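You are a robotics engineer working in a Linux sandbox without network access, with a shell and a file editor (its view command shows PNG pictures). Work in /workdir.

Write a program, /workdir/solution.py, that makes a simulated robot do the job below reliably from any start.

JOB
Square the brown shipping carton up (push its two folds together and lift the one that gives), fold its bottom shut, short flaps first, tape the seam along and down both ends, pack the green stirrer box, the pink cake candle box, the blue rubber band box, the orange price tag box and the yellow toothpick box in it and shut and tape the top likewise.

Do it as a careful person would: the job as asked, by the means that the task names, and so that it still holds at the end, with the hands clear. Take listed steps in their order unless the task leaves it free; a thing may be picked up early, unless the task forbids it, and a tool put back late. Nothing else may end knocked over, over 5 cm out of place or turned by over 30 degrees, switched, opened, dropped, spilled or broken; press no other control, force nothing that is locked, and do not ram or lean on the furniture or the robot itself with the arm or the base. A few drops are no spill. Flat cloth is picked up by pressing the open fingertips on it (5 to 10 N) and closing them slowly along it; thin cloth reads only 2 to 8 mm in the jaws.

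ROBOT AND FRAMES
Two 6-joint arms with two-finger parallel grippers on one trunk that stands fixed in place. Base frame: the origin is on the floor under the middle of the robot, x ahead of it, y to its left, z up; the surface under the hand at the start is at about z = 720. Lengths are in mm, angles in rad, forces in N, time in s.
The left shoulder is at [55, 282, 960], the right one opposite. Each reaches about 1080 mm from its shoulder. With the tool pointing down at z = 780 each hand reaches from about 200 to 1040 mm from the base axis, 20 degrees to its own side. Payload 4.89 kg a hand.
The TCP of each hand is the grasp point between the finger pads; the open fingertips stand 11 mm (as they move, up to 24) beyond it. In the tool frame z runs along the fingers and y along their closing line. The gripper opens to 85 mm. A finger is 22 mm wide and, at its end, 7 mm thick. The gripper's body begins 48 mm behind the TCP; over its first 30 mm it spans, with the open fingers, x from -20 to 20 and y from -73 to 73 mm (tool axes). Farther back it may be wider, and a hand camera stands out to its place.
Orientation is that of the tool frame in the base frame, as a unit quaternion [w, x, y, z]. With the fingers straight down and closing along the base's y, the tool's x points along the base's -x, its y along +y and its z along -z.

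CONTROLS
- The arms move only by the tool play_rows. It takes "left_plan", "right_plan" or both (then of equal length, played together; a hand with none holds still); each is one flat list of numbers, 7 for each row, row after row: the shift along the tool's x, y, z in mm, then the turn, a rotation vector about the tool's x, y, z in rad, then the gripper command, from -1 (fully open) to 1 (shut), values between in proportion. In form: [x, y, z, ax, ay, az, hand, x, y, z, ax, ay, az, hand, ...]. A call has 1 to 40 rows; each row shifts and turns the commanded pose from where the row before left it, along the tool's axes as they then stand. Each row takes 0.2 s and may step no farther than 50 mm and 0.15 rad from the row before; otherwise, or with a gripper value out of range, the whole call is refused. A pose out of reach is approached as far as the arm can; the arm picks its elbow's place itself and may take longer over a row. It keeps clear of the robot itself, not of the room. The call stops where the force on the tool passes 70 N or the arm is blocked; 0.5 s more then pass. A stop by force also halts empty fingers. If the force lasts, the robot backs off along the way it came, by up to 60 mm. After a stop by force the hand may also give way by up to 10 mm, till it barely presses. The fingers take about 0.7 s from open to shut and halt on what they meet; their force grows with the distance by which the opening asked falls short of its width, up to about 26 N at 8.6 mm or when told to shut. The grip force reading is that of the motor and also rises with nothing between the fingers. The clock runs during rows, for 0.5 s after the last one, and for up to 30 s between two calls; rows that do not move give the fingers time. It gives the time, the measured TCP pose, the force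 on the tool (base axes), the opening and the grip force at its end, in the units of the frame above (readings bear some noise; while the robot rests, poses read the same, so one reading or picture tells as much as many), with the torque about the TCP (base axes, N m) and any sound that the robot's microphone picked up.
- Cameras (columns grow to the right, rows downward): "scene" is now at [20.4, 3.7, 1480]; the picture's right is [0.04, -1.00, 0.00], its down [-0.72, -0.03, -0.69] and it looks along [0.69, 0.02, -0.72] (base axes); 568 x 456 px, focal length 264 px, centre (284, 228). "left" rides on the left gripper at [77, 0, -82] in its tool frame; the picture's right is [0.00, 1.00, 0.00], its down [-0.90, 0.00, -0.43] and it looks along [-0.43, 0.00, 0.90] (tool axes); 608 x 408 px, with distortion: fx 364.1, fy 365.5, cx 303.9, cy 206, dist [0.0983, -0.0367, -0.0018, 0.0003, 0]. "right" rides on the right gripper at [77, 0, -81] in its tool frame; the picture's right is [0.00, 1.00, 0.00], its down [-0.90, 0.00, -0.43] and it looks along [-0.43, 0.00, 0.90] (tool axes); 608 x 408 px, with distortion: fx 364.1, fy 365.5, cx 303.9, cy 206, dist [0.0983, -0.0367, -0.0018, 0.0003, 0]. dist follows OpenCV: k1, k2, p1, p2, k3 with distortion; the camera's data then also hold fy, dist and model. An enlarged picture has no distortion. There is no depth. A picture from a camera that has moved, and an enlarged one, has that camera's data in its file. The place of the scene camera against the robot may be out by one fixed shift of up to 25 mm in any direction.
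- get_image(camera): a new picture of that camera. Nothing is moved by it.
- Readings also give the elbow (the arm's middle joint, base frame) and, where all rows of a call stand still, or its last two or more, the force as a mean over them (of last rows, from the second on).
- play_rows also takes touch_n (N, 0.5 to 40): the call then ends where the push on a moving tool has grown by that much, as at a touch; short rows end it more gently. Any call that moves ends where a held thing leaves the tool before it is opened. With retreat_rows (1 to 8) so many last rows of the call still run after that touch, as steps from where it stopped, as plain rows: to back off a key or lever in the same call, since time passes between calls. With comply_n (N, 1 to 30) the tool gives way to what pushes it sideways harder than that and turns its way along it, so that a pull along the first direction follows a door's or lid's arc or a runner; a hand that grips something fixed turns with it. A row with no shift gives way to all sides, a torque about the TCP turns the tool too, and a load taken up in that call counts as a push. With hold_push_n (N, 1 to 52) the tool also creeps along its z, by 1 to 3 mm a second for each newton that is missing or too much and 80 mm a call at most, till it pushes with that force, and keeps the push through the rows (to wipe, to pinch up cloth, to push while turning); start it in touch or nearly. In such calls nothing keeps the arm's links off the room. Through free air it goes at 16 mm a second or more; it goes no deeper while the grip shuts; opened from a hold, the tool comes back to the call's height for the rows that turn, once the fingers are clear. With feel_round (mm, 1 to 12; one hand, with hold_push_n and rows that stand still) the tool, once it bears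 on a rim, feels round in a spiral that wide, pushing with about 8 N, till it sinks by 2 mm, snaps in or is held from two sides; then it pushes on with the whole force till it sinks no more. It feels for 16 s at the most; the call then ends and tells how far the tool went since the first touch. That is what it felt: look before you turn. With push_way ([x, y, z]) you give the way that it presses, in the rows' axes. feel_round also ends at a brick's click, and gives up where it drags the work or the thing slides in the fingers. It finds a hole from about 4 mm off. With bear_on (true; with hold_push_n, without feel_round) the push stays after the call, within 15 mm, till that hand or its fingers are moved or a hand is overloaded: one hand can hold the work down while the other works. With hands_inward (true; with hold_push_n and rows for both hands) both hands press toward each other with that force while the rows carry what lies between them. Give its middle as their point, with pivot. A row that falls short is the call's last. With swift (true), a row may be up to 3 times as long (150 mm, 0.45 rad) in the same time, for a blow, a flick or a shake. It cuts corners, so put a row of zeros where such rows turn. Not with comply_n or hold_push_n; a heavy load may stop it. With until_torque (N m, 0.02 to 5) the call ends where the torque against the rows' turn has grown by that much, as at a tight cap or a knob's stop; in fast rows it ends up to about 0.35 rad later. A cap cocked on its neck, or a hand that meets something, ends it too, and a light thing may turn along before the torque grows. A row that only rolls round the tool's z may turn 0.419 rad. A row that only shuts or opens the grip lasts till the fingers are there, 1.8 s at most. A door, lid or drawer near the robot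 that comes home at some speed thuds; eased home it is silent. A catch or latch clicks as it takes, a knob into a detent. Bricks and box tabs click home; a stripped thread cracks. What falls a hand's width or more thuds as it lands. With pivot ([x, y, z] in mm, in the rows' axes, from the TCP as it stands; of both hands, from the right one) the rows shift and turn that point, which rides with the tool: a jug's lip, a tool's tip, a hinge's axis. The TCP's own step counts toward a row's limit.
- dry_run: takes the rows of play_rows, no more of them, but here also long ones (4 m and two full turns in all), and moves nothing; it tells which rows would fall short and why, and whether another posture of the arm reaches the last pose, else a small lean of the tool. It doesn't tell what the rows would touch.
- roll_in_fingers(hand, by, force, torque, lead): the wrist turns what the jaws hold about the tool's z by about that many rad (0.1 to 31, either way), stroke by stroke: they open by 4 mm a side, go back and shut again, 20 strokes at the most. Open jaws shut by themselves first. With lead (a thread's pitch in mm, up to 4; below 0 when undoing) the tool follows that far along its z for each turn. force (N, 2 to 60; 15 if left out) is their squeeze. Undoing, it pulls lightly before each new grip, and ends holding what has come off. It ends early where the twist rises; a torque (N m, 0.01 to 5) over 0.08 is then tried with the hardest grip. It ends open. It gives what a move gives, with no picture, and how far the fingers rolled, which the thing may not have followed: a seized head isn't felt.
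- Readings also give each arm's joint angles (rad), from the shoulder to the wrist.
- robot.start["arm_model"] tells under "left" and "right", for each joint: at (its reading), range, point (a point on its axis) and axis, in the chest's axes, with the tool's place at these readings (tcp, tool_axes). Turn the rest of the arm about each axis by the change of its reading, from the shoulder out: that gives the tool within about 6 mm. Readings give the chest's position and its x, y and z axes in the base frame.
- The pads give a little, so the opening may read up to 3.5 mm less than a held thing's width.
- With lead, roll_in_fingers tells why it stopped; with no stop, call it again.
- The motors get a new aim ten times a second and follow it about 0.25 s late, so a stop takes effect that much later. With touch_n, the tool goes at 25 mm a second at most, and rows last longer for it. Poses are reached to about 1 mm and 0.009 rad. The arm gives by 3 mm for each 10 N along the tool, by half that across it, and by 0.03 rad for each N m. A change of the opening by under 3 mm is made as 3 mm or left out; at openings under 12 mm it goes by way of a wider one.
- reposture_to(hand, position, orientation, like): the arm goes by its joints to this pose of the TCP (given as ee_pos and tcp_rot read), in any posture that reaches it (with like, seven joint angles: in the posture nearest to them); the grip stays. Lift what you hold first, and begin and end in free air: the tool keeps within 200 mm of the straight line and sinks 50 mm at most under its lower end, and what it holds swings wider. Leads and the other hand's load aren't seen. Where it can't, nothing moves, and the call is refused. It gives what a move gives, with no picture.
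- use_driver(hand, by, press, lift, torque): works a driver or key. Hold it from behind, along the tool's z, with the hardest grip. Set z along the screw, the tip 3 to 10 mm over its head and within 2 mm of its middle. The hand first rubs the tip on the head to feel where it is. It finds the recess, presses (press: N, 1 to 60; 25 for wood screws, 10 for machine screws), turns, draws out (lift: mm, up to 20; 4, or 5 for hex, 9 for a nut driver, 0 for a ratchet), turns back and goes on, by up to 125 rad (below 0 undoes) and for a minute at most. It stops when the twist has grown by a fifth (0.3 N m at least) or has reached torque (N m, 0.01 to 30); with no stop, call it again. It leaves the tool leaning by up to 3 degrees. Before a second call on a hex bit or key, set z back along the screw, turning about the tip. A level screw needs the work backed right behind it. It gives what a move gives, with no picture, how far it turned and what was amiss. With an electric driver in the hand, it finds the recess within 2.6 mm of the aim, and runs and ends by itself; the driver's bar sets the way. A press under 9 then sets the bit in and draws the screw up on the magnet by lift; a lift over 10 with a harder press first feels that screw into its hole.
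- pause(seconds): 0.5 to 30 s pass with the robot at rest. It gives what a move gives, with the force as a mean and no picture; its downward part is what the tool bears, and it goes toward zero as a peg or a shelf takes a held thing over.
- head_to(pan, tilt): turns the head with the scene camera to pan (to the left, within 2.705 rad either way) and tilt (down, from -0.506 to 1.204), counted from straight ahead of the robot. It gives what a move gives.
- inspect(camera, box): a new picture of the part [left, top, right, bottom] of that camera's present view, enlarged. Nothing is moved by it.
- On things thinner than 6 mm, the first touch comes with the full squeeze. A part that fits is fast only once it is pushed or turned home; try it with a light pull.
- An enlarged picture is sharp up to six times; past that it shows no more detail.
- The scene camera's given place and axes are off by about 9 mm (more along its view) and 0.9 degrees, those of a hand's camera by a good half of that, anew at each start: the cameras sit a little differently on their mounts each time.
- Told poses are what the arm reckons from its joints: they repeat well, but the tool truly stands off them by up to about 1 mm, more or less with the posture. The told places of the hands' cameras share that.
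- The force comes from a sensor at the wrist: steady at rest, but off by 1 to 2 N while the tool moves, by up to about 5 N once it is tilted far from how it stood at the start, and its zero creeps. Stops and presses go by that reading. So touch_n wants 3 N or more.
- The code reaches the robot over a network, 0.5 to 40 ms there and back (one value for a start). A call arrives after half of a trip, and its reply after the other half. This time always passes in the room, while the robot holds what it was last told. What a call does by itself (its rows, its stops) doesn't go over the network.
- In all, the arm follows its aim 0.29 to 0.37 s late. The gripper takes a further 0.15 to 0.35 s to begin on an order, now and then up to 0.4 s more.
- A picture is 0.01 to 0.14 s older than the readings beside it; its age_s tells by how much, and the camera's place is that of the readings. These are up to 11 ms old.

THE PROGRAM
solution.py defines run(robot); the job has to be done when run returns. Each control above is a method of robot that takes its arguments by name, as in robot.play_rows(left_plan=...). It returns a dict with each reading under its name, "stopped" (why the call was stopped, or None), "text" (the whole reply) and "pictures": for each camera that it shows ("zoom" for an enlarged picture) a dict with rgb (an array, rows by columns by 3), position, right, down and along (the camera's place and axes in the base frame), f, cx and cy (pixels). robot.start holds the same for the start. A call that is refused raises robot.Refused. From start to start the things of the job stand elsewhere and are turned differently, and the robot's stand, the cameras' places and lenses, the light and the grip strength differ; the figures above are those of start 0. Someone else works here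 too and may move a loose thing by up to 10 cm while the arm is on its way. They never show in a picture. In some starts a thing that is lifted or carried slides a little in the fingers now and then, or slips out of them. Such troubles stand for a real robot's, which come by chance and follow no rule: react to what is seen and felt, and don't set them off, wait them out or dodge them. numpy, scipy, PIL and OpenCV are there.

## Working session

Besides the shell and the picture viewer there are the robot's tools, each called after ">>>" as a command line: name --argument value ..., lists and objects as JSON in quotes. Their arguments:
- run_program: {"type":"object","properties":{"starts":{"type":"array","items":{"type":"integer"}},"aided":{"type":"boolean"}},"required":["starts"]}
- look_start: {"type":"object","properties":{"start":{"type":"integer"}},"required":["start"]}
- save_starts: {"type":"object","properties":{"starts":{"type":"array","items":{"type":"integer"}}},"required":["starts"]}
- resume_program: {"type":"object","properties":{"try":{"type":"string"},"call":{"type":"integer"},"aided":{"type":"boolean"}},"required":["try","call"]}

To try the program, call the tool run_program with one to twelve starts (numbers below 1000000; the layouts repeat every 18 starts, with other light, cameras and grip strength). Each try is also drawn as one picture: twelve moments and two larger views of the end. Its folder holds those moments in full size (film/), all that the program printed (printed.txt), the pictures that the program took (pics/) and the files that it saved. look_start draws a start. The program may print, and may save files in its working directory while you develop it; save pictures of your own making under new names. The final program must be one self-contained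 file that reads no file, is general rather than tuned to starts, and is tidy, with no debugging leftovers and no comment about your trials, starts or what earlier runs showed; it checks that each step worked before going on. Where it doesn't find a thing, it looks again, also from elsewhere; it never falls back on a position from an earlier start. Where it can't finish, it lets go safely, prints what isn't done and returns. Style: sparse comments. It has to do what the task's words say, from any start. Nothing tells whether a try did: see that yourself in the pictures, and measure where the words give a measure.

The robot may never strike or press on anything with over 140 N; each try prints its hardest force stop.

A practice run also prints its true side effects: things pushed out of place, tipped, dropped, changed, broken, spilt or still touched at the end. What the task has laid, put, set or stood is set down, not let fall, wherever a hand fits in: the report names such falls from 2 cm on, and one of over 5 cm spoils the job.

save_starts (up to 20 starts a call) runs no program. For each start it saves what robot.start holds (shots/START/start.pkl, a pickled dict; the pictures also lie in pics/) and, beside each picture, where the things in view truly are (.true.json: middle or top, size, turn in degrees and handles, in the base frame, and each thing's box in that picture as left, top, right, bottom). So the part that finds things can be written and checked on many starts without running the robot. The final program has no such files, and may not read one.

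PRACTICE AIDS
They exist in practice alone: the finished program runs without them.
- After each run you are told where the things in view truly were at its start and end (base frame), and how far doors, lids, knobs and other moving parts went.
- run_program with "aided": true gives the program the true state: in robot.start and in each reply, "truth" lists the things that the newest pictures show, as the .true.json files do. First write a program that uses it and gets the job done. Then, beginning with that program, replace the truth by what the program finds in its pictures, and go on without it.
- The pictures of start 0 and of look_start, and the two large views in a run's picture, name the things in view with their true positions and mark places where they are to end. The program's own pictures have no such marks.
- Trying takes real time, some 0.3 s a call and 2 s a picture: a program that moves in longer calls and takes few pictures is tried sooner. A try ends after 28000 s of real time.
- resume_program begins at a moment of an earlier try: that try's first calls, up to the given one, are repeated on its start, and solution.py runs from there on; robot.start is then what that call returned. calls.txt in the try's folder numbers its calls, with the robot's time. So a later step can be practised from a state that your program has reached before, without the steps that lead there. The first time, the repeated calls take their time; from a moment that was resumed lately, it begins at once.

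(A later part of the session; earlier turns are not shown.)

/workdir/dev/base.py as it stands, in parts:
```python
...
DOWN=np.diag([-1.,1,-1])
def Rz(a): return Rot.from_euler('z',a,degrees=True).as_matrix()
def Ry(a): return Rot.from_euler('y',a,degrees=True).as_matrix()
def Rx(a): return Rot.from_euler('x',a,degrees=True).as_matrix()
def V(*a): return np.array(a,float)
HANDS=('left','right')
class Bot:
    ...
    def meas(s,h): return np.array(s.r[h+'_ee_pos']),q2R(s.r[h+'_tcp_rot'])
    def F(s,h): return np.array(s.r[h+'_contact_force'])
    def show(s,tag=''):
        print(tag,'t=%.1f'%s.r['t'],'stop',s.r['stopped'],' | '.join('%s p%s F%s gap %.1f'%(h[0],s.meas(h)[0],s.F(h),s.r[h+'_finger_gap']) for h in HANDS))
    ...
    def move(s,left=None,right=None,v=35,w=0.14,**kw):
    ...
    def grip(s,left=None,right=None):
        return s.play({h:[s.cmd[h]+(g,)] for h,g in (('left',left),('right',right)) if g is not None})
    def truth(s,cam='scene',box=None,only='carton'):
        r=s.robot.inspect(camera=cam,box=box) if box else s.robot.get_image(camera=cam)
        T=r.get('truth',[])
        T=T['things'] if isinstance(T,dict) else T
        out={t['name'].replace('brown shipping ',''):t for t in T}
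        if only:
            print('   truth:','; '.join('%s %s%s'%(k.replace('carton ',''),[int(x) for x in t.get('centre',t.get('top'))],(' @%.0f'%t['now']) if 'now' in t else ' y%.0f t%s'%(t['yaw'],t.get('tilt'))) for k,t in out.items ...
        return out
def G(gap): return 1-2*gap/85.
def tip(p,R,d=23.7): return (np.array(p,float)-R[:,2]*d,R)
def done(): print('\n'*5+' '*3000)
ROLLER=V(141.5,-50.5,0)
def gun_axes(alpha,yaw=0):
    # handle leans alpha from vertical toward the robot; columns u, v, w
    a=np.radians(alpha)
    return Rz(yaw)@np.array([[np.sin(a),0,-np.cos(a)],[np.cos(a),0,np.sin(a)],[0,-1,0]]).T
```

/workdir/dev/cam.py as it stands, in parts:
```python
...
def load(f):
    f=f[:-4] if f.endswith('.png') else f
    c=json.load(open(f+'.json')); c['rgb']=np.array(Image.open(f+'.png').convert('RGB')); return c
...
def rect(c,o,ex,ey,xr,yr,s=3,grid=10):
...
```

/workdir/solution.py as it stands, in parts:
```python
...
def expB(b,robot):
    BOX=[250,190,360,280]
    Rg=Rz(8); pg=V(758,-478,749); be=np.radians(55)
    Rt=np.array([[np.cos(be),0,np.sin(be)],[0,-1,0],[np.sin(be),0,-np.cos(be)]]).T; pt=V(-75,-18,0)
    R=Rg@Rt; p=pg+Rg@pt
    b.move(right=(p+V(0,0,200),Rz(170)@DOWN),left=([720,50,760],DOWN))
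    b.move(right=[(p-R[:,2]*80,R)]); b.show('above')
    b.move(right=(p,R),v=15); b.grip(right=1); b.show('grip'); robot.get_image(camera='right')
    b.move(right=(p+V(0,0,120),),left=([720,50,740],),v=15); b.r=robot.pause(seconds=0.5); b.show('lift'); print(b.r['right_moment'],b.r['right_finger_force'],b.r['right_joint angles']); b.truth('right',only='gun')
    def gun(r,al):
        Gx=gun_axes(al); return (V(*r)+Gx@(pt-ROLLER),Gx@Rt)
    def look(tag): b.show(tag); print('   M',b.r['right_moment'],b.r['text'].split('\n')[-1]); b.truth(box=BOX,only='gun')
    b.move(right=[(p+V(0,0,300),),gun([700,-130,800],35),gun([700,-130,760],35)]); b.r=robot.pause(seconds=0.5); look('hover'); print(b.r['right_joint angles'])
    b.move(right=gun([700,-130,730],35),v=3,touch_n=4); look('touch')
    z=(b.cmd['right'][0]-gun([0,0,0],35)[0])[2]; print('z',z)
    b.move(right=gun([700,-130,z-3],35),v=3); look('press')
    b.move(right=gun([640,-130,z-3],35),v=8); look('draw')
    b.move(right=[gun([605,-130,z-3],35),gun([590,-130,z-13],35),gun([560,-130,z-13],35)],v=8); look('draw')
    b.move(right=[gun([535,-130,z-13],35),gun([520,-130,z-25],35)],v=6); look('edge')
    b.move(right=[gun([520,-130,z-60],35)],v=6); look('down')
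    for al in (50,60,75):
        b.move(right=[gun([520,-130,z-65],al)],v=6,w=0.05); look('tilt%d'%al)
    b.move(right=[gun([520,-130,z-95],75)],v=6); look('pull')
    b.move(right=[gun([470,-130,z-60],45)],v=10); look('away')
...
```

View /tmp/m.png

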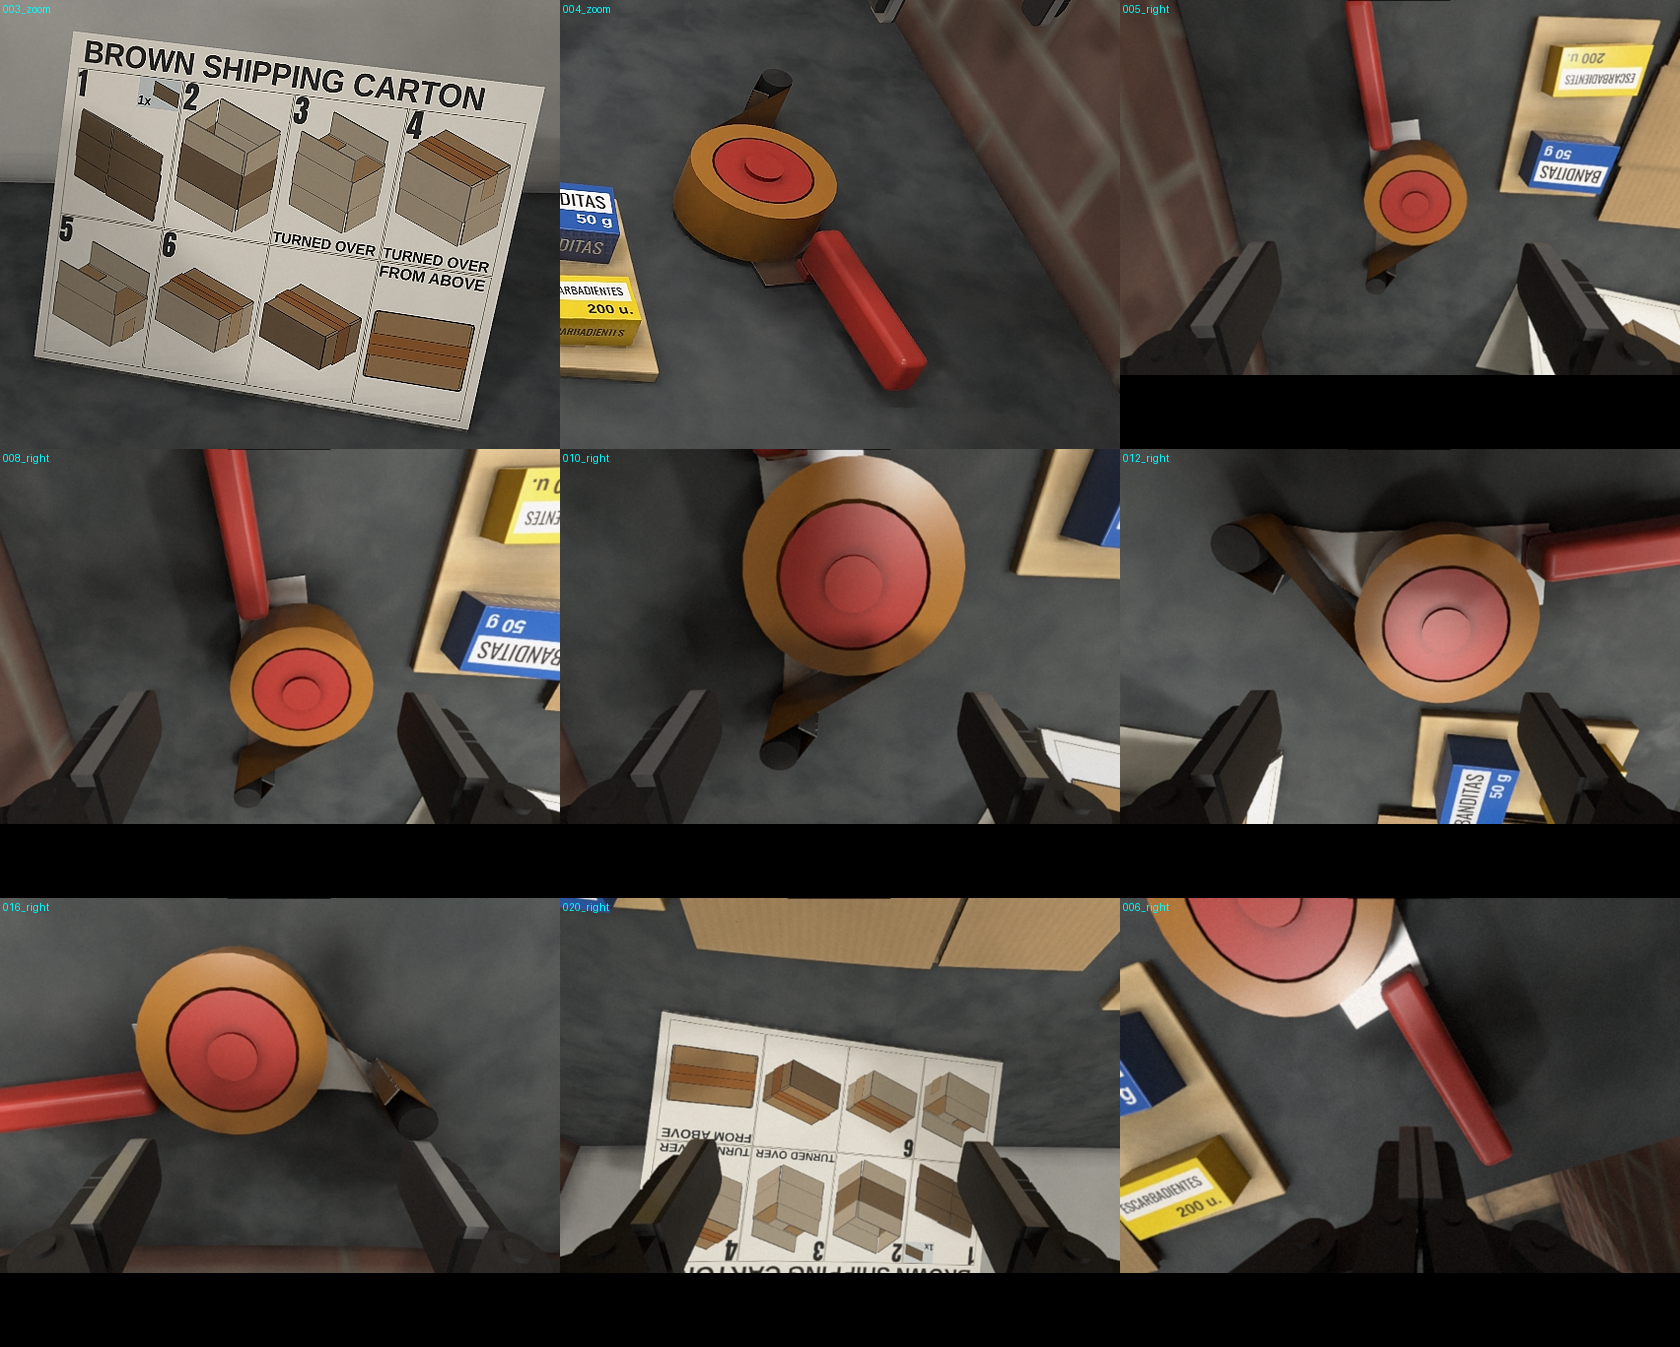

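View /tmp/m2.png

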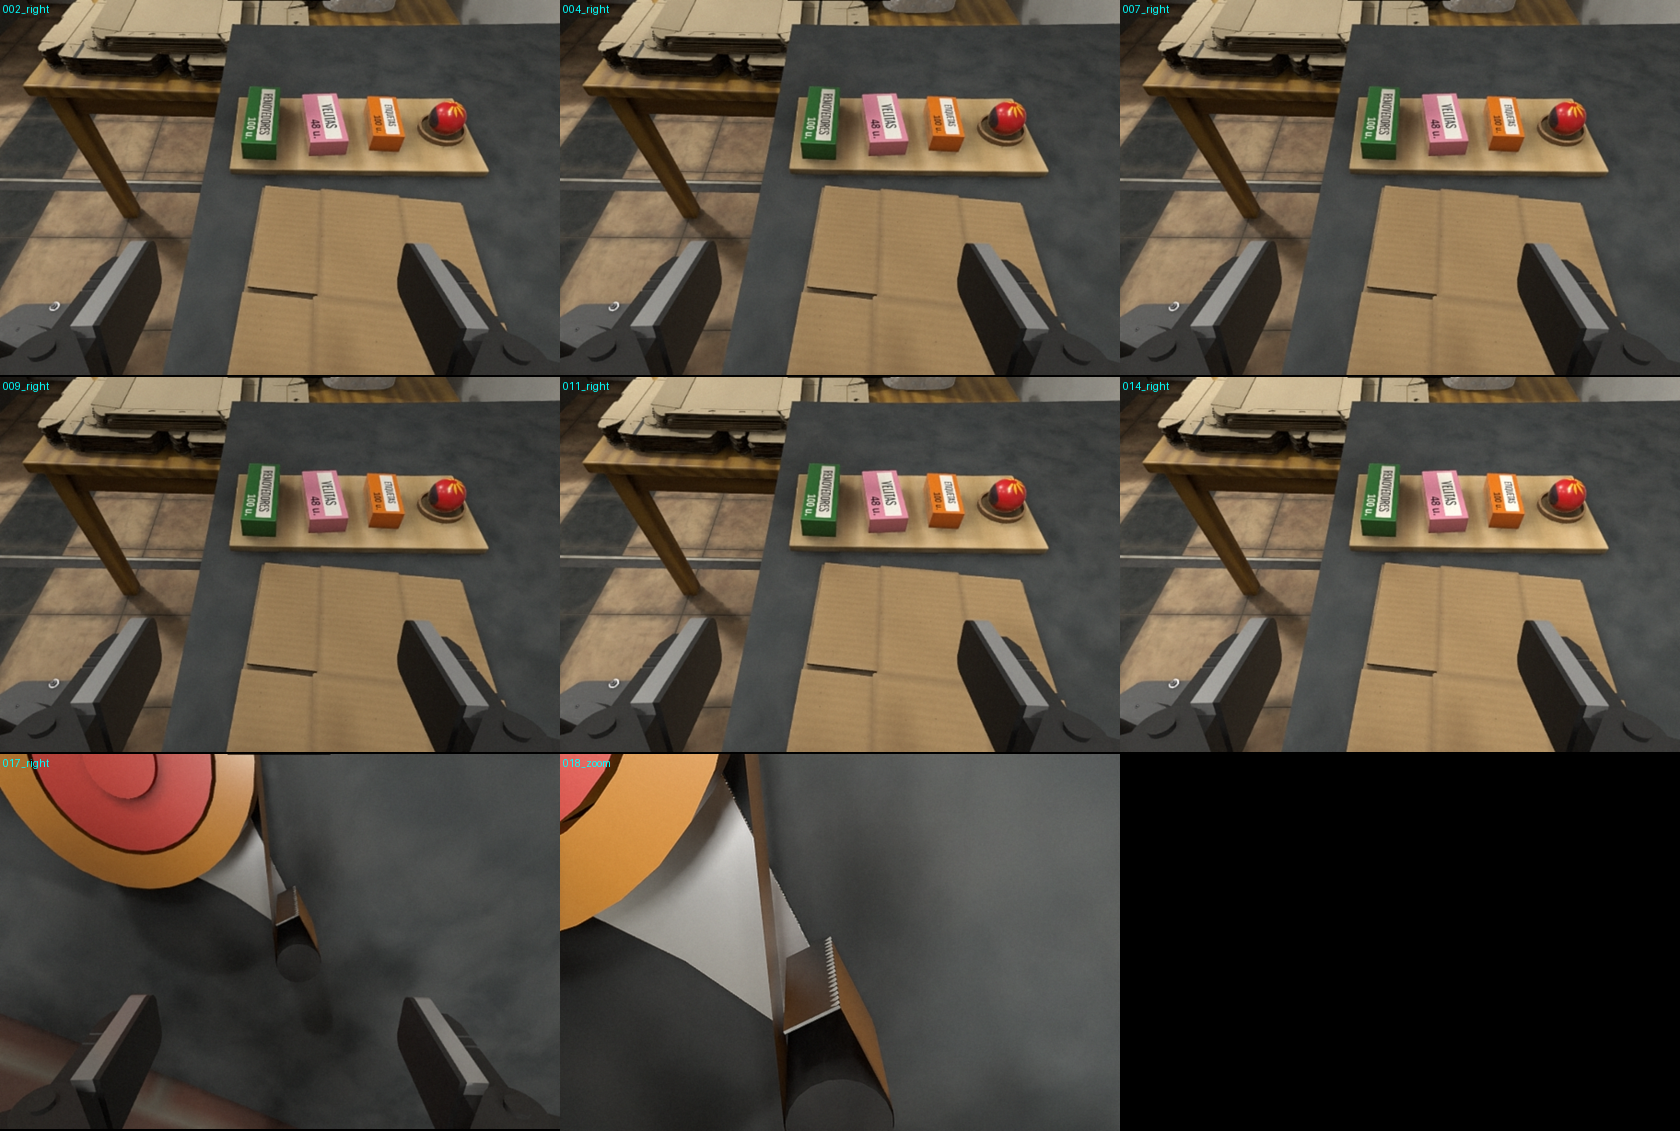

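```bash
cd /workdir; cat > dev/kin.py <<'E'
class Arm:
    def __init__(s,model,chest):
        k=[0,1,3,4,5,6]
        s.q0=np.array(model['at'])[k]; s.lim=np.array(model['range'])[k]
        s.pt=np.array(model['point'])[k]+chest; s.ax=np.array(model['axis'])[k]
        s.ax/=np.linalg.norm(s.ax,axis=1)[:,None]
        s.tcp=np.array(model['tcp'])+chest; s.R0=Rot.from_matrix(np.array(model['tool_axes']).T).as_matrix()
    def fk(s,q):
        R=np.eye(3); t=np.zeros(3); pts=[]; axs=[]
        for p,a,d in zip(s.pt,s.ax,q-s.q0):
            pts.append(R@p+t); axs.append(R@a)
            M=cv2.Rodrigues(a*d)[0]; t=t+R@(p-M@p); R=R@M
        return R@s.tcp+t,R@s.R0,np.array(pts),np.array(axs)
    def ik(s,q,p,R,n=30):
        q=np.array(q,float)
        for _ in range(n):
            p1,R1,pts,axs=s.fk(q)
            e=np.r_[p-p1,300*Rot.from_matrix(R@R1.T).as_rotvec()]
            if np.linalg.norm(e)<0.05: break
            J=np.vstack([np.cross(axs,p1-pts).T,300*axs.T])
            d=np.linalg.solve(J.T@J+25*np.eye(6),J.T@e)
            q+=d/max(1,np.abs(d).max()/0.4)
        return q,np.linalg.norm(e)
    def follow(s,q,poses,show=True):
        p,R=s.fk(q)[:2]; out=[]
        for P in poses:
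            w=Rot.from_matrix(R.T@P[1]).as_rotvec(); n=int(max(np.linalg.norm(P[0]-p)/30,np.linalg.norm(w)/0.1))+1
            worst=0; mar=9; step=0
            for i in range(1,n+1):
                q1,e=s.ik(q,p+(P[0]-p)*i/n,R@Rot.from_rotvec(w*i/n).as_matrix()); step=max(step,np.abs(q1-q).max()); q=q1
                worst=max(worst,e); mar=min(mar,(q-s.lim[:,0]).min(),(s.lim[:,1]-q).min())
            p,R=P[:2]; out.append((q,worst,mar,step))
            if show:
                pts=s.fk(q)[2]
                print('  q',np.round(q,2).tolist(),'err %.1f margin %.2f step %.2f'%(worst,mar,step),'w1',pts[3].astype(int),'w2',pts[4].astype(int))
        return q if show else out
E
cat > dev/off.py <<'E'
import pickle,sys
exec(open('/workdir/dev/base.py').read()); exec(open('/workdir/dev/kin.py').read())
S0=pickle.load(open('/workdir/shots/0/start.pkl','rb'))
ARM={h:Arm(S0['arm_model'][h],np.array(S0['chest position'])) for h in HANDS}
Q0={h:ARM[h].q0.copy() for h in HANDS}
E
cat > /tmp/t.py <<'E'
exec(open('/workdir/dev/off.py').read())
A=ARM['right']
for sgn,be,turn in ((1,45,0),(-1,55,-170),(-1,55,170)):
    print(sgn,be,turn)
    b=np.radians(be); z=V(np.sin(b),0,-np.cos(b)); y=V(0,sgn,0); Rt=np.array([np.cross(y,z),y,z]).T; pt=V(-60,-18,0)
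    Rg=Rz(8); pg=V(758,-478,749); p=pg+Rg@pt
    def gun(r,al):
        Gx=gun_axes(al); return (V(*r)+Gx@(pt-ROLLER),Gx@Rt)
    A.follow(Q0['right'],[(p+V(0,0,200),Rz(turn)@DOWN),(p,Rg@Rt),(p+V(0,0,250),Rg@Rt),gun([830,-60,930],5),gun([830,-60,845],5),gun([720,-60,905],20),gun([600,-60,905],55),gun([600,-60,835],55),gun([600,-60,765],55)])
E
python3 /tmp/t.py
```

```text
1 45 0
  q [-0.34, 0.42, 1.56, 1.98, 1.57, -0.34] err 0.0 margin 1.30 step 0.04 w1 [ 564 -590 1191] w2 [ 606 -470 1191]
  q [-0.51, 0.84, 2.12, 3.64, 1.13, -0.49] err 0.0 margin 0.74 step 0.21 w1 [ 401 -601  857] w2 [ 463 -490  857]
  q [-0.51, 0.23, 2.08, 2.99, 1.13, -0.49] err 0.0 margin 0.70 step 0.08 w1 [ 401 -601 1107] w2 [ 463 -490 1107]
  q [0.07, 0.75, 0.77, 1.68, 0.79, 1.67] err 0.0 margin 0.73 step 0.11 w1 [ 740 -364 1288] w2 [ 731 -238 1288]
  q [0.07, 0.77, 0.96, 1.89, 0.79, 1.67] err 0.0 margin 0.81 step 0.07 w1 [ 740 -364 1203] w2 [ 731 -238 1203]
  q [0.1, 0.29, 1.65, 2.38, 0.82, 1.69] err 0.0 margin 1.07 step 0.15 w1 [ 544 -366 1224] w2 [ 532 -239 1224]
  q [0.2, 0.05, 2.51, 3.61, 0.96, 1.71] err 0.0 margin 0.35 step 0.17 w1 [ 290 -365 1058] w2 [ 264 -241 1058]
  q [0.2, 0.31, 2.55, 3.91, 0.96, 1.71] err 0.0 margin 0.31 step 0.10 w1 [ 290 -365  988] w2 [ 264 -241  988]
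  q [0.2, 0.6, 2.55, 4.2, 0.96, 1.71] err 0.0 margin 0.30 step 0.10 w1 [ 290 -365  918] w2 [ 264 -241  918]
-1 55 -170
  q [-0.34, 0.42, 1.56, 1.98, 1.57, 2.63] err 0.0 margin 0.43 step 0.09 w1 [ 564 -590 1191] w2 [ 606 -470 1191]
  q [-0.54, 0.96, 2.12, 3.92, 1.03, 2.71] err 0.0 margin 0.35 step 0.21 w1 [ 381 -605  813] w2 [ 447 -497  813]
  q [-0.54, 0.29, 2.16, 3.29, 1.03, 2.71] err 0.0 margin 0.35 step 0.08 w1 [ 381 -605 1063] w2 [ 447 -497 1063]
  q [0.11, 0.79, 0.65, 1.6, 0.97, 4.85] err 0.0 margin -1.79 step 0.11 w1 [ 743 -336 1314] w2 [ 729 -209 1314]
  q [0.11, 0.78, 0.88, 1.82, 0.97, 4.85] err 0.0 margin -1.79 step 0.09 w1 [ 743 -336 1229] w2 [ 729 -209 1229]
  q [0.15, 0.28, 1.6, 2.32, 1.02, 4.88] err 0.0 margin -1.83 step 0.16 w1 [ 543 -338 1248] w2 [ 524 -212 1249]
  q [0.33, 0.01, 2.48, 3.54, 1.24, 4.91] err 0.0 margin -1.86 step 0.16 w1 [ 285 -335 1074] w2 [ 244 -215 1074]
  q [0.33, 0.25, 2.54, 3.84, 1.24, 4.91] err 0.0 margin -1.86 step 0.10 w1 [ 285 -335 1004] w2 [ 244 -215 1004]
  q [0.33, 0.54, 2.54, 4.13, 1.24, 4.91] err 0.0 margin -1.86 step 0.10 w1 [ 285 -335  934] w2 [ 244 -215  934]
-1 55 170
  q [-0.34, 0.42, 1.56, 1.98, 1.57, -3.31] err 0.0 margin -0.25 step 0.11 w1 [ 564 -590 1191] w2 [ 606 -470 1191]
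  q [-0.54, 0.96, 2.12, 3.92, 1.03, -3.58] err 0.0 margin -0.52 step 0.18 w1 [ 381 -605  813] w2 [ 447 -497  813]
  q [-0.54, 0.29, 2.16, 3.29, 1.03, -3.58] err 0.0 margin -0.52 step 0.08 w1 [ 381 -605 1063] w2 [ 447 -497 1063]
  q [0.11, 0.79, 0.65, 1.6, 0.97, -1.44] err 0.0 margin -0.42 step 0.11 w1 [ 743 -336 1314] w2 [ 729 -209 1314]
  q [0.11, 0.78, 0.88, 1.82, 0.97, -1.44] err 0.0 margin 0.70 step 0.09 w1 [ 743 -336 1229] w2 [ 729 -209 1229]
  q [0.15, 0.28, 1.6, 2.32, 1.02, -1.4] err 0.0 margin 1.00 step 0.16 w1 [ 543 -338 1248] w2 [ 524 -212 1249]
  q [0.33, 0.01, 2.48, 3.54, 1.24, -1.37] err 0.0 margin 0.38 step 0.16 w1 [ 285 -335 1074] w2 [ 244 -215 1074]
  q [0.33, 0.25, 2.54, 3.84, 1.24, -1.37] err 0.0 margin 0.32 step 0.10 w1 [ 285 -335 1004] w2 [ 244 -215 1004]
  q [0.33, 0.54, 2.54, 4.13, 1.24, -1.37] err 0.0 margin 0.31 step 0.10 w1 [ 285 -335  934] w2 [ 244 -215  934]
```

```bash
cd /workdir; cat > dev/e.py <<'E'
def square(b,robot):
    BOX=[220,140,380,280]
    c=V(731.7,-59.6,0)
    RL=Rz(-93)@DOWN; RR=Rz(87)@DOWN
    b.move(right=([c[0],c[1],760],Rz(-6)@DOWN),left=([640,200,900],RL,G(44)),v=48)
    b.move(right=([c[0],c[1],728],),v=10,touch_n=6)
    z=b.cmd['right'][0][2]-4
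    b.move(right=[([c[0],c[1],z],),([622,-58,z],Rz(4)@DOWN)],v=12,w=0.03); b.show('slid')
    b.move(right=[([622,-58,800],),([608,-250,800],RR,1)],v=48); T=b.truth(box=BOX,only='x')
    C=V(*T['carton']['centre']); Q=Rz(T['carton']['yaw']+90); O=V(C[0],C[1],720); print(C,T['carton']['yaw'])
    def edge(y,z,lean,side,x):
        R=Q@Rx(-side*lean)@Rz(-90*side)@DOWN
        return tip(O+Q@V(x,y,z)+R[:,0]*11,R,22 if side>0 else 23.7)
    b.move(left=[edge(108,50,2,1,-4),edge(108,8,2,1,-4)],right=[edge(-252,50,-1,-1,-32),edge(-252,1,-1,-1,-32)],v=30)
    b.move(left=edge(108,-3,2,1,-4),v=3,touch_n=3); b.show('table')
    dz=b.meas('left')[0][2]-edge(108,0.77,2,1,-4)[0][2]+0.3; print('dz',dz)
    b.move(left=edge(108,3.5+dz,2,1,-4))
    b.move(left=edge(95,3.5+dz,2,1,-4),right=edge(-235,1,-1,-1,-32),v=3); b.show('push')
    SH=105
    def poses(th):
        a=np.radians(th); sh=np.interp(th,[0,15,80],[0,0,SH]); B=V(-105+sh,3.5)
        A=B+210*V(np.cos(a),np.sin(a)); Cc=B+V(-140,0); d=(Cc-A)/np.linalg.norm(Cc-A)
        pre=np.interp(th,[0,5,12,25],[10,10,5,2.5]); A=A+d*pre
        lean=np.interp(th,[0,30,100],[-1,-1,42]); up=1+max(0,22*np.sin(np.radians(lean)))
        return edge(A[0],A[1]+dz,2,1,-4), edge(Cc[0]-3.5*np.sin(a)+np.interp(th,[0,5,12,25,90],[10,10,5,2.5,1])+min(0,up/np.tan(a)),up,lean,-1,-32)
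    def go(ths,both=True):
        P=[poses(t) for t in ths]
        s=b.move(left=[p[0] for p in P],right=[p[1] for p in P] if both else None,v=20); b.show('th%d'%ths[-1]); return b.truth(box=BOX,only='wall')
    go([2,3,4,6,8,10,12])
    go(list(range(15,101,5)))
    b.move(right=(b.cmd['right'][0]+V(0,-130,70),),v=48)
    go(list(range(105,131,5))+[133],False)
    go(range(130,84,-5),False)
    b.move(left=(b.cmd['left'][0]+V(0,60,20),),v=20)
    return b.truth(box=BOX)
def palm(c,side,roll,lam=30,half=73.5,d=21.3):
    # the tool on the wall at side*y, leaning lam from the wall's normal toward 'roll' (0 up, 90 far)
    l=np.radians(lam); out=V(0,side,0); up=Ry(roll)@V(0,0,1)
    z=-np.cos(l)*out-np.sin(l)*up; x=-np.sin(l)*out+np.cos(l)*up
    R=np.array([x,np.cross(z,x),z]).T
    return (c+out*half-x*11-z*d,R)
def tumble(b,c0,c1,ext,sgn=1):
    # ext: reach of the carton below and toward the falling side of the centre
    def both(c,roll,half): return dict(left=palm(c,1,roll,half=half),right=palm(c,-1,roll,half=half))
    r0=-45*sgn
    hi=both(c0+V(0,0,60),r0,130); mid=both(c0,r0,90)
    b.move(**{h:[hi[h]+(G(50),),mid[h]] for h in HANDS},v=48); b.show('near')
    b.move(**both(c0,r0,70),v=4); b.show('squeeze')
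    P=[]
    for a in np.r_[0,np.linspace(0,90,13),90]:
        r=np.radians(a); c=c0+(c1-c0)*a/90; c[2]=720+ext[0]*np.cos(r)+ext[1]*np.sin(r)+8
        P.append(both(c,r0+sgn*a,70))
    b.move(**{h:[p[h] for p in P] for h in HANDS},v=40); b.show('turned'); print(b.r['left_joint angles'],b.r['right_joint angles'])
    b.truth(box=[220,140,380,280],only='wall')
    b.move(**both(c1,-r0,70),v=3); b.show('down')
    lo=both(c1,-r0,90); hi=both(c1+V(0,0,100),-r0,160)
    b.move(**lo,v=8); b.move(**hi,v=48)
def expA(b,robot):
    T=square(b,robot)
    c=V(*T['carton']['centre']); c0=V(c[0],c[1]-72,828.5)
    b.move(left=(b.cmd['left'][0]+V(0,60,0),Rx(-40)@DOWN),right=([600,-280,950],Rx(40)@DOWN),v=48)
    tumble(b,c0,V(685,-55,841.5),(108.5,121.5))
    b.truth(box=[220,140,380,280])
def expB(b,robot):
    BOX=[250,190,360,280]
    Rg=Rz(8); pg=V(758,-478,749); be=np.radians(45)
    z=V(np.sin(be),0,-np.cos(be)); y=V(0,1,0); Rt=np.array([np.cross(y,z),y,z]).T; pt=V(-62,-18,2)
    R=Rg@Rt; p=pg+Rg@pt
    RL=Rx(-55)@Rz(90)@DOWN
    b.move(right=[(p-R[:,2]*150,R,G(60))],left=([700,60,900],Rx(-30)@Rz(90)@DOWN),v=48); b.show('above'); robot.get_image(camera='right')
    b.move(right=(p,R),left=([690,0,770],RL),v=30); b.grip(right=1); b.show('grip'); robot.get_image(camera='right')
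    b.move(left=([690,0,720],),v=10,touch_n=4)
    b.move(right=(p+V(0,0,100),),left=(b.cmd['left'][0]-V(0,0,3),),v=15); b.r=robot.pause(seconds=0.5); b.show('lift'); print(b.r['right_moment'],b.r['right_finger_force']); print(b.truth('right',only=None).get('red tape gun'))
    def gun(r,al):
        Gx=gun_axes(al); return (V(*r)+Gx@(pt-ROLLER),Gx@Rt)
    def look(tag,cam='left'):
        b.r=robot.pause(seconds=0.5); print(tag,b.r['stopped'],'F',b.F('right'),'M',b.r['right_moment'],'gap',b.r['right_finger_gap'],'d',b.meas('right')[0]-b.cmd['right'][0],b.r['text'].split('\n')[-1][:80] if 'sound' in b.r['text'] else '')
        T=b.truth(cam,only=None) if cam!='scene' else b.truth(box=BOX,only=None)
        print('    ',{k:v for k,v in T.items() if 'tape' in k})
    b.move(right=[(p+V(0,0,300),),gun([730,-110,800],20),gun([730,-110,755],20)],v=48); look('hover')
    b.move(right=gun([730,-110,730],20),v=3,touch_n=3)
    z=(b.cmd['right'][0]-gun([0,0,0],20)[0])[2]; print('z',z)
    b.move(right=gun([730,-110,z-2],20),v=3); look('press')
    b.move(right=gun([690,-110,z-2],20),v=8); b.show('drawn');look('draw')
    b.move(right=gun([660,-110,z+15],20),v=8); b.show('drawn');look('air')
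    b.move(right=[gun([620,-110,z+15],45),gun([520,-110,z+5],60)],v=12); b.show('drawn');look('out','scene')
    b.move(right=[gun([520,-110,z-70],60)],v=8); b.show('drawn');look('down','scene')
    for al in (45,30,15,0):
        b.move(right=[gun([520,-110,z-70],al)],v=10,w=0.05); look('tilt%d'%al,'scene')
    b.move(right=[gun([510,-110,z-90],0)],v=6); b.show('drawn');look('pull','scene')
    b.move(right=[gun([440,-110,z-60],30)],v=15); b.show('drawn');look('away','scene')
def run(robot):
    b=Bot(robot)
    (expA if abs(robot.start['pictures']['scene']['f']-264.3)<0.05 else expB)(b,robot)
    done()
E
cat dev/base.py dev/e.py > solution.py
cat > /tmp/t.py <<'E'
exec(open('/workdir/dev/off.py').read()); exec(open('/workdir/dev/e.py').read())
for h,s in (('left',1),('right',-1)):
  for cy in (-55,-170):
    print(h,cy)
    c=V(685,cy,840)
    ARM[h].follow(Q0[h],[([640,cy+200*s,950],Rx(-40*s)@DOWN)]+[palm(c,s,r) for r in (-45,0,45)]+[palm(c-V(0,0,66),s,r) for r in (45,-45)])
print('left hold'); ARM['left'].follow(Q0['left'],[([700,60,900],Rx(-30)@Rz(90)@DOWN),([690,0,770],Rx(-55)@Rz(90)@DOWN)]); print(Rx(-55)@Rz(90)@DOWN, palm(V(0,0,0),1,0)[1])
be=np.radians(45);z=V(np.sin(be),0,-np.cos(be)); y=V(0,1,0); Rt=np.array([np.cross(y,z),y,z]).T; pt=V(-62,-18,2)
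def gun(r,al):
    Gx=gun_axes(al); return (V(*r)+Gx@(pt-ROLLER),Gx@Rt)
ARM['right'].follow(Q0['right'],[gun([730,-110,800],20),gun([520,-110,745],60),gun([520,-110,670],60),gun([520,-110,670],0),gun([440,-110,680],30)])
E
python3 /tmp/t.py
```

```text
left -55
  q [-0.03, 0.37, 1.8, 2.14, 0.87, -0.03] err 0.0 margin 1.06 step 0.10 w1 [ 536  425 1137] w2 [ 540  298 1137]
  q [0.06, 0.93, 1.84, 3.62, 0.57, 1.65] err 0.0 margin 0.95 step 0.19 w1 [541 382 850] w2 [533 256 850]
  q [0.05, 0.77, 1.72, 2.58, 0.53, 1.68] err 0.0 margin 1.02 step 0.14 w1 [592 384 952] w2 [585 257 952]
  q [0.05, 0.89, 1.33, 1.49, 0.49, 1.64] err 0.0 margin 1.07 step 0.14 w1 [702 382 992] w2 [696 255 992]
  q [0.05, 0.99, 1.33, 1.59, 0.49, 1.64] err 0.0 margin 0.96 step 0.04 w1 [702 382 926] w2 [696 255 926]
  q [0.06, 1.08, 1.78, 3.72, 0.57, 1.65] err 0.0 margin 0.88 step 0.14 w1 [541 382 784] w2 [533 256 784]
left -170
  q [0.17, 0.46, 1.71, 2.31, 0.88, 0.22] err 0.0 margin 1.15 step 0.09 w1 [ 563  327 1121] w2 [ 542  202 1121]
  q [0.26, 1.0, 1.66, 3.67, 0.73, 1.85] err 0.0 margin 0.95 step 0.16 w1 [580 273 841] w2 [547 150 841]
  q [0.23, 0.89, 1.56, 2.83, 0.57, 2.01] err 0.0 margin 0.97 step 0.12 w1 [623 281 925] w2 [594 158 925]
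  q [0.2, 0.96, 1.25, 1.75, 0.4, 1.94] err 0.0 margin 0.99 step 0.15 w1 [708 279 970] w2 [683 155 970]
  q [0.2, 1.07, 1.24, 1.85, 0.4, 1.94] err 0.0 margin 0.89 step 0.04 w1 [708 279 904] w2 [683 155 904]
  q [0.26, 1.14, 1.6, 3.75, 0.73, 1.85] err 0.0 margin 0.81 step 0.15 w1 [580 273 775] w2 [547 150 775]
right -55
  q [-0.22, 0.32, 1.81, 1.96, 0.89, -0.28] err 0.0 margin 1.05 step 0.10 w1 [ 516 -513 1153] w2 [ 543 -389 1153]
  q [-0.14, 0.84, 1.98, 3.39, 0.43, 1.33] err 0.0 margin 0.86 step 0.22 w1 [ 497 -475  872] w2 [ 515 -350  872]
  q [-0.12, 0.69, 1.78, 2.26, 0.54, 1.33] err 0.0 margin 0.89 step 0.15 w1 [ 572 -476  982] w2 [ 587 -350  982]
  q [-0.11, 0.86, 1.34, 1.31, 0.6, 1.44] err 0.0 margin 1.09 step 0.13 w1 [ 695 -481 1004] w2 [ 709 -355 1004]
  q [-0.11, 0.96, 1.35, 1.41, 0.6, 1.44] err 0.0 margin 0.99 step 0.04 w1 [ 695 -481  938] w2 [ 709 -355  938]
  q [-0.14, 1.0, 1.93, 3.5, 0.43, 1.33] err 0.0 margin 0.93 step 0.14 w1 [ 497 -475  806] w2 [ 515 -350  806]
right -170
  q [-0.41, 0.33, 1.76, 1.77, 0.94, -0.52] err 0.0 margin 1.11 step 0.11 w1 [ 502 -604 1167] w2 [ 552 -487 1167]
  q [-0.36, 0.71, 2.04, 2.84, 0.36, 0.8] err 0.0 margin 0.82 step 0.22 w1 [ 460 -561  917] w2 [ 505 -442  917]
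  q [-0.31, 0.66, 1.74, 1.92, 0.6, 1.01] err 0.0 margin 0.84 step 0.13 w1 [ 562 -571 1008] w2 [ 600 -450 1008]
  q [-0.27, 0.87, 1.3, 1.16, 0.74, 1.29] err 0.0 margin 1.08 step 0.10 w1 [ 686 -585 1011] w2 [ 720 -463 1011]
  q [-0.27, 0.97, 1.31, 1.26, 0.74, 1.29] err 0.0 margin 0.98 step 0.04 w1 [ 686 -585  945] w2 [ 720 -463  945]
  q [-0.36, 0.88, 2.01, 2.97, 0.36, 0.8] err 0.0 margin 0.85 step 0.13 w1 [ 460 -561  851] w2 [ 505 -442  851]
left hold
  q [0.16, 0.6, 1.54, 2.23, 1.05, 1.75] err 0.0 margin 1.30 step 0.12 w1 [ 621  322 1100] w2 [ 601  196 1100]Traceback (most recent call last):
  File "/tmp/t.py", line 7, in <module>
    print('left hold'); ARM['left'].follow(Q0['left'],[([700,60,900],Rx(-30)@Rz(90)@DOWN),([690,0,770],Rx(-55)@Rz(90)@DOWN)]); print(Rx(-55)@Rz(90)@DOWN, palm(V(0,0,0),1,0)[1])
                        ~~~~~~~~~~~~~~~~~~^^^^^^^^^^^^^^^^^^^^^^^^^^^^^^^^^^^^^^^^^^^^^^^^^^^^^^^^^^^^^^^^^^^^^^^^^^^^^^^^^^^
  File "<string>", line 27, in follow
TypeError: unsupported operand type(s) for -: 'list' and 'list'
```

```bash
cd /workdir; sed -i 's/w=Rot.from_matrix(R.T@P\[1\]).as_rotvec(); n=/P=(np.array(P[0],float),P[1]); w=Rot.from_matrix(R.T@P[1]).as_rotvec(); n=/' dev/kin.py; python3 /tmp/t.py | tail -14
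```

```text
  q [-0.36, 0.88, 2.01, 2.97, 0.36, 0.8] err 0.0 margin 0.85 step 0.13 w1 [ 460 -561  851] w2 [ 505 -442  851]
left hold
  q [0.16, 0.6, 1.54, 2.23, 1.05, 1.75] err 0.0 margin 1.30 step 0.12 w1 [ 621  322 1100] w2 [ 601  196 1100]
  q [0.14, 0.92, 1.63, 2.75, 0.62, 1.81] err 0.0 margin 1.03 step 0.11 w1 [610 337 889] w2 [592 211 889]
[[-0.  -1.   0. ]
 [-0.6  0.  -0.8]
 [ 0.8 -0.  -0.6]] [[ 0.  -1.  -0. ]
 [-0.5  0.  -0.9]
 [ 0.9  0.  -0.5]]
  q [0.0, 0.38, 1.8, 2.54, 0.79, 1.58] err 0.0 margin 1.06 step 0.13 w1 [ 539 -410 1128] w2 [ 538 -283 1128]
  q [0.02, 1.09, 2.82, 4.97, 0.8, 1.58] err 0.0 margin -0.20 step 0.33 w1 [ 164 -411  873] w2 [ 162 -284  873]
  q [0.02, 1.4, 2.67, 5.13, 0.8, 1.58] err 0.0 margin -0.36 step 0.12 w1 [ 164 -411  798] w2 [ 162 -284  798]
  q [0.01, 0.37, 2.12, 2.5, 0.79, 1.58] err 0.0 margin -0.13 step 0.29 w1 [ 453 -410 1044] w2 [ 452 -283 1044]
  q [0.01, 0.33, 2.81, 3.68, 0.79, 1.59] err 0.0 margin 0.05 step 0.23 w1 [ 196 -411  969] w2 [ 194 -284  969]
```

```bash
cd /workdir; cat > /tmp/t2.py <<'E'
import sys; sys.path.insert(0,'dev')
from cam import *
import glob
ims=[]
for s in range(18):
    f=glob.glob('shots/%d/pics/*scene.png'%s)[0]; c=load(f)
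    im=rect(c,[0,0,720],[0,-1,0],[1,0,0],(-400,750),(480,1120),s=0.48,grid=0)
    for x in range(500,1101,100): cv2.putText(im,str(x),(0,int((1120-x)*.48)),0,.35,(0,255,255)); cv2.line(im,(0,int((1120-x)*.48)),(30,int((1120-x)*.48)),(0,255,255))
    cv2.putText(im,str(s),(500,20),0,.6,(255,255,0))
    ims.append(im)
W=np.vstack([np.hstack(ims[i:i+3]) for i in range(0,18,3)])
Image.fromarray(W).save('/tmp/m.png'); print(W.shape)
E
python3 /tmp/t2.py
```

```text
(1848, 1656, 3)
```

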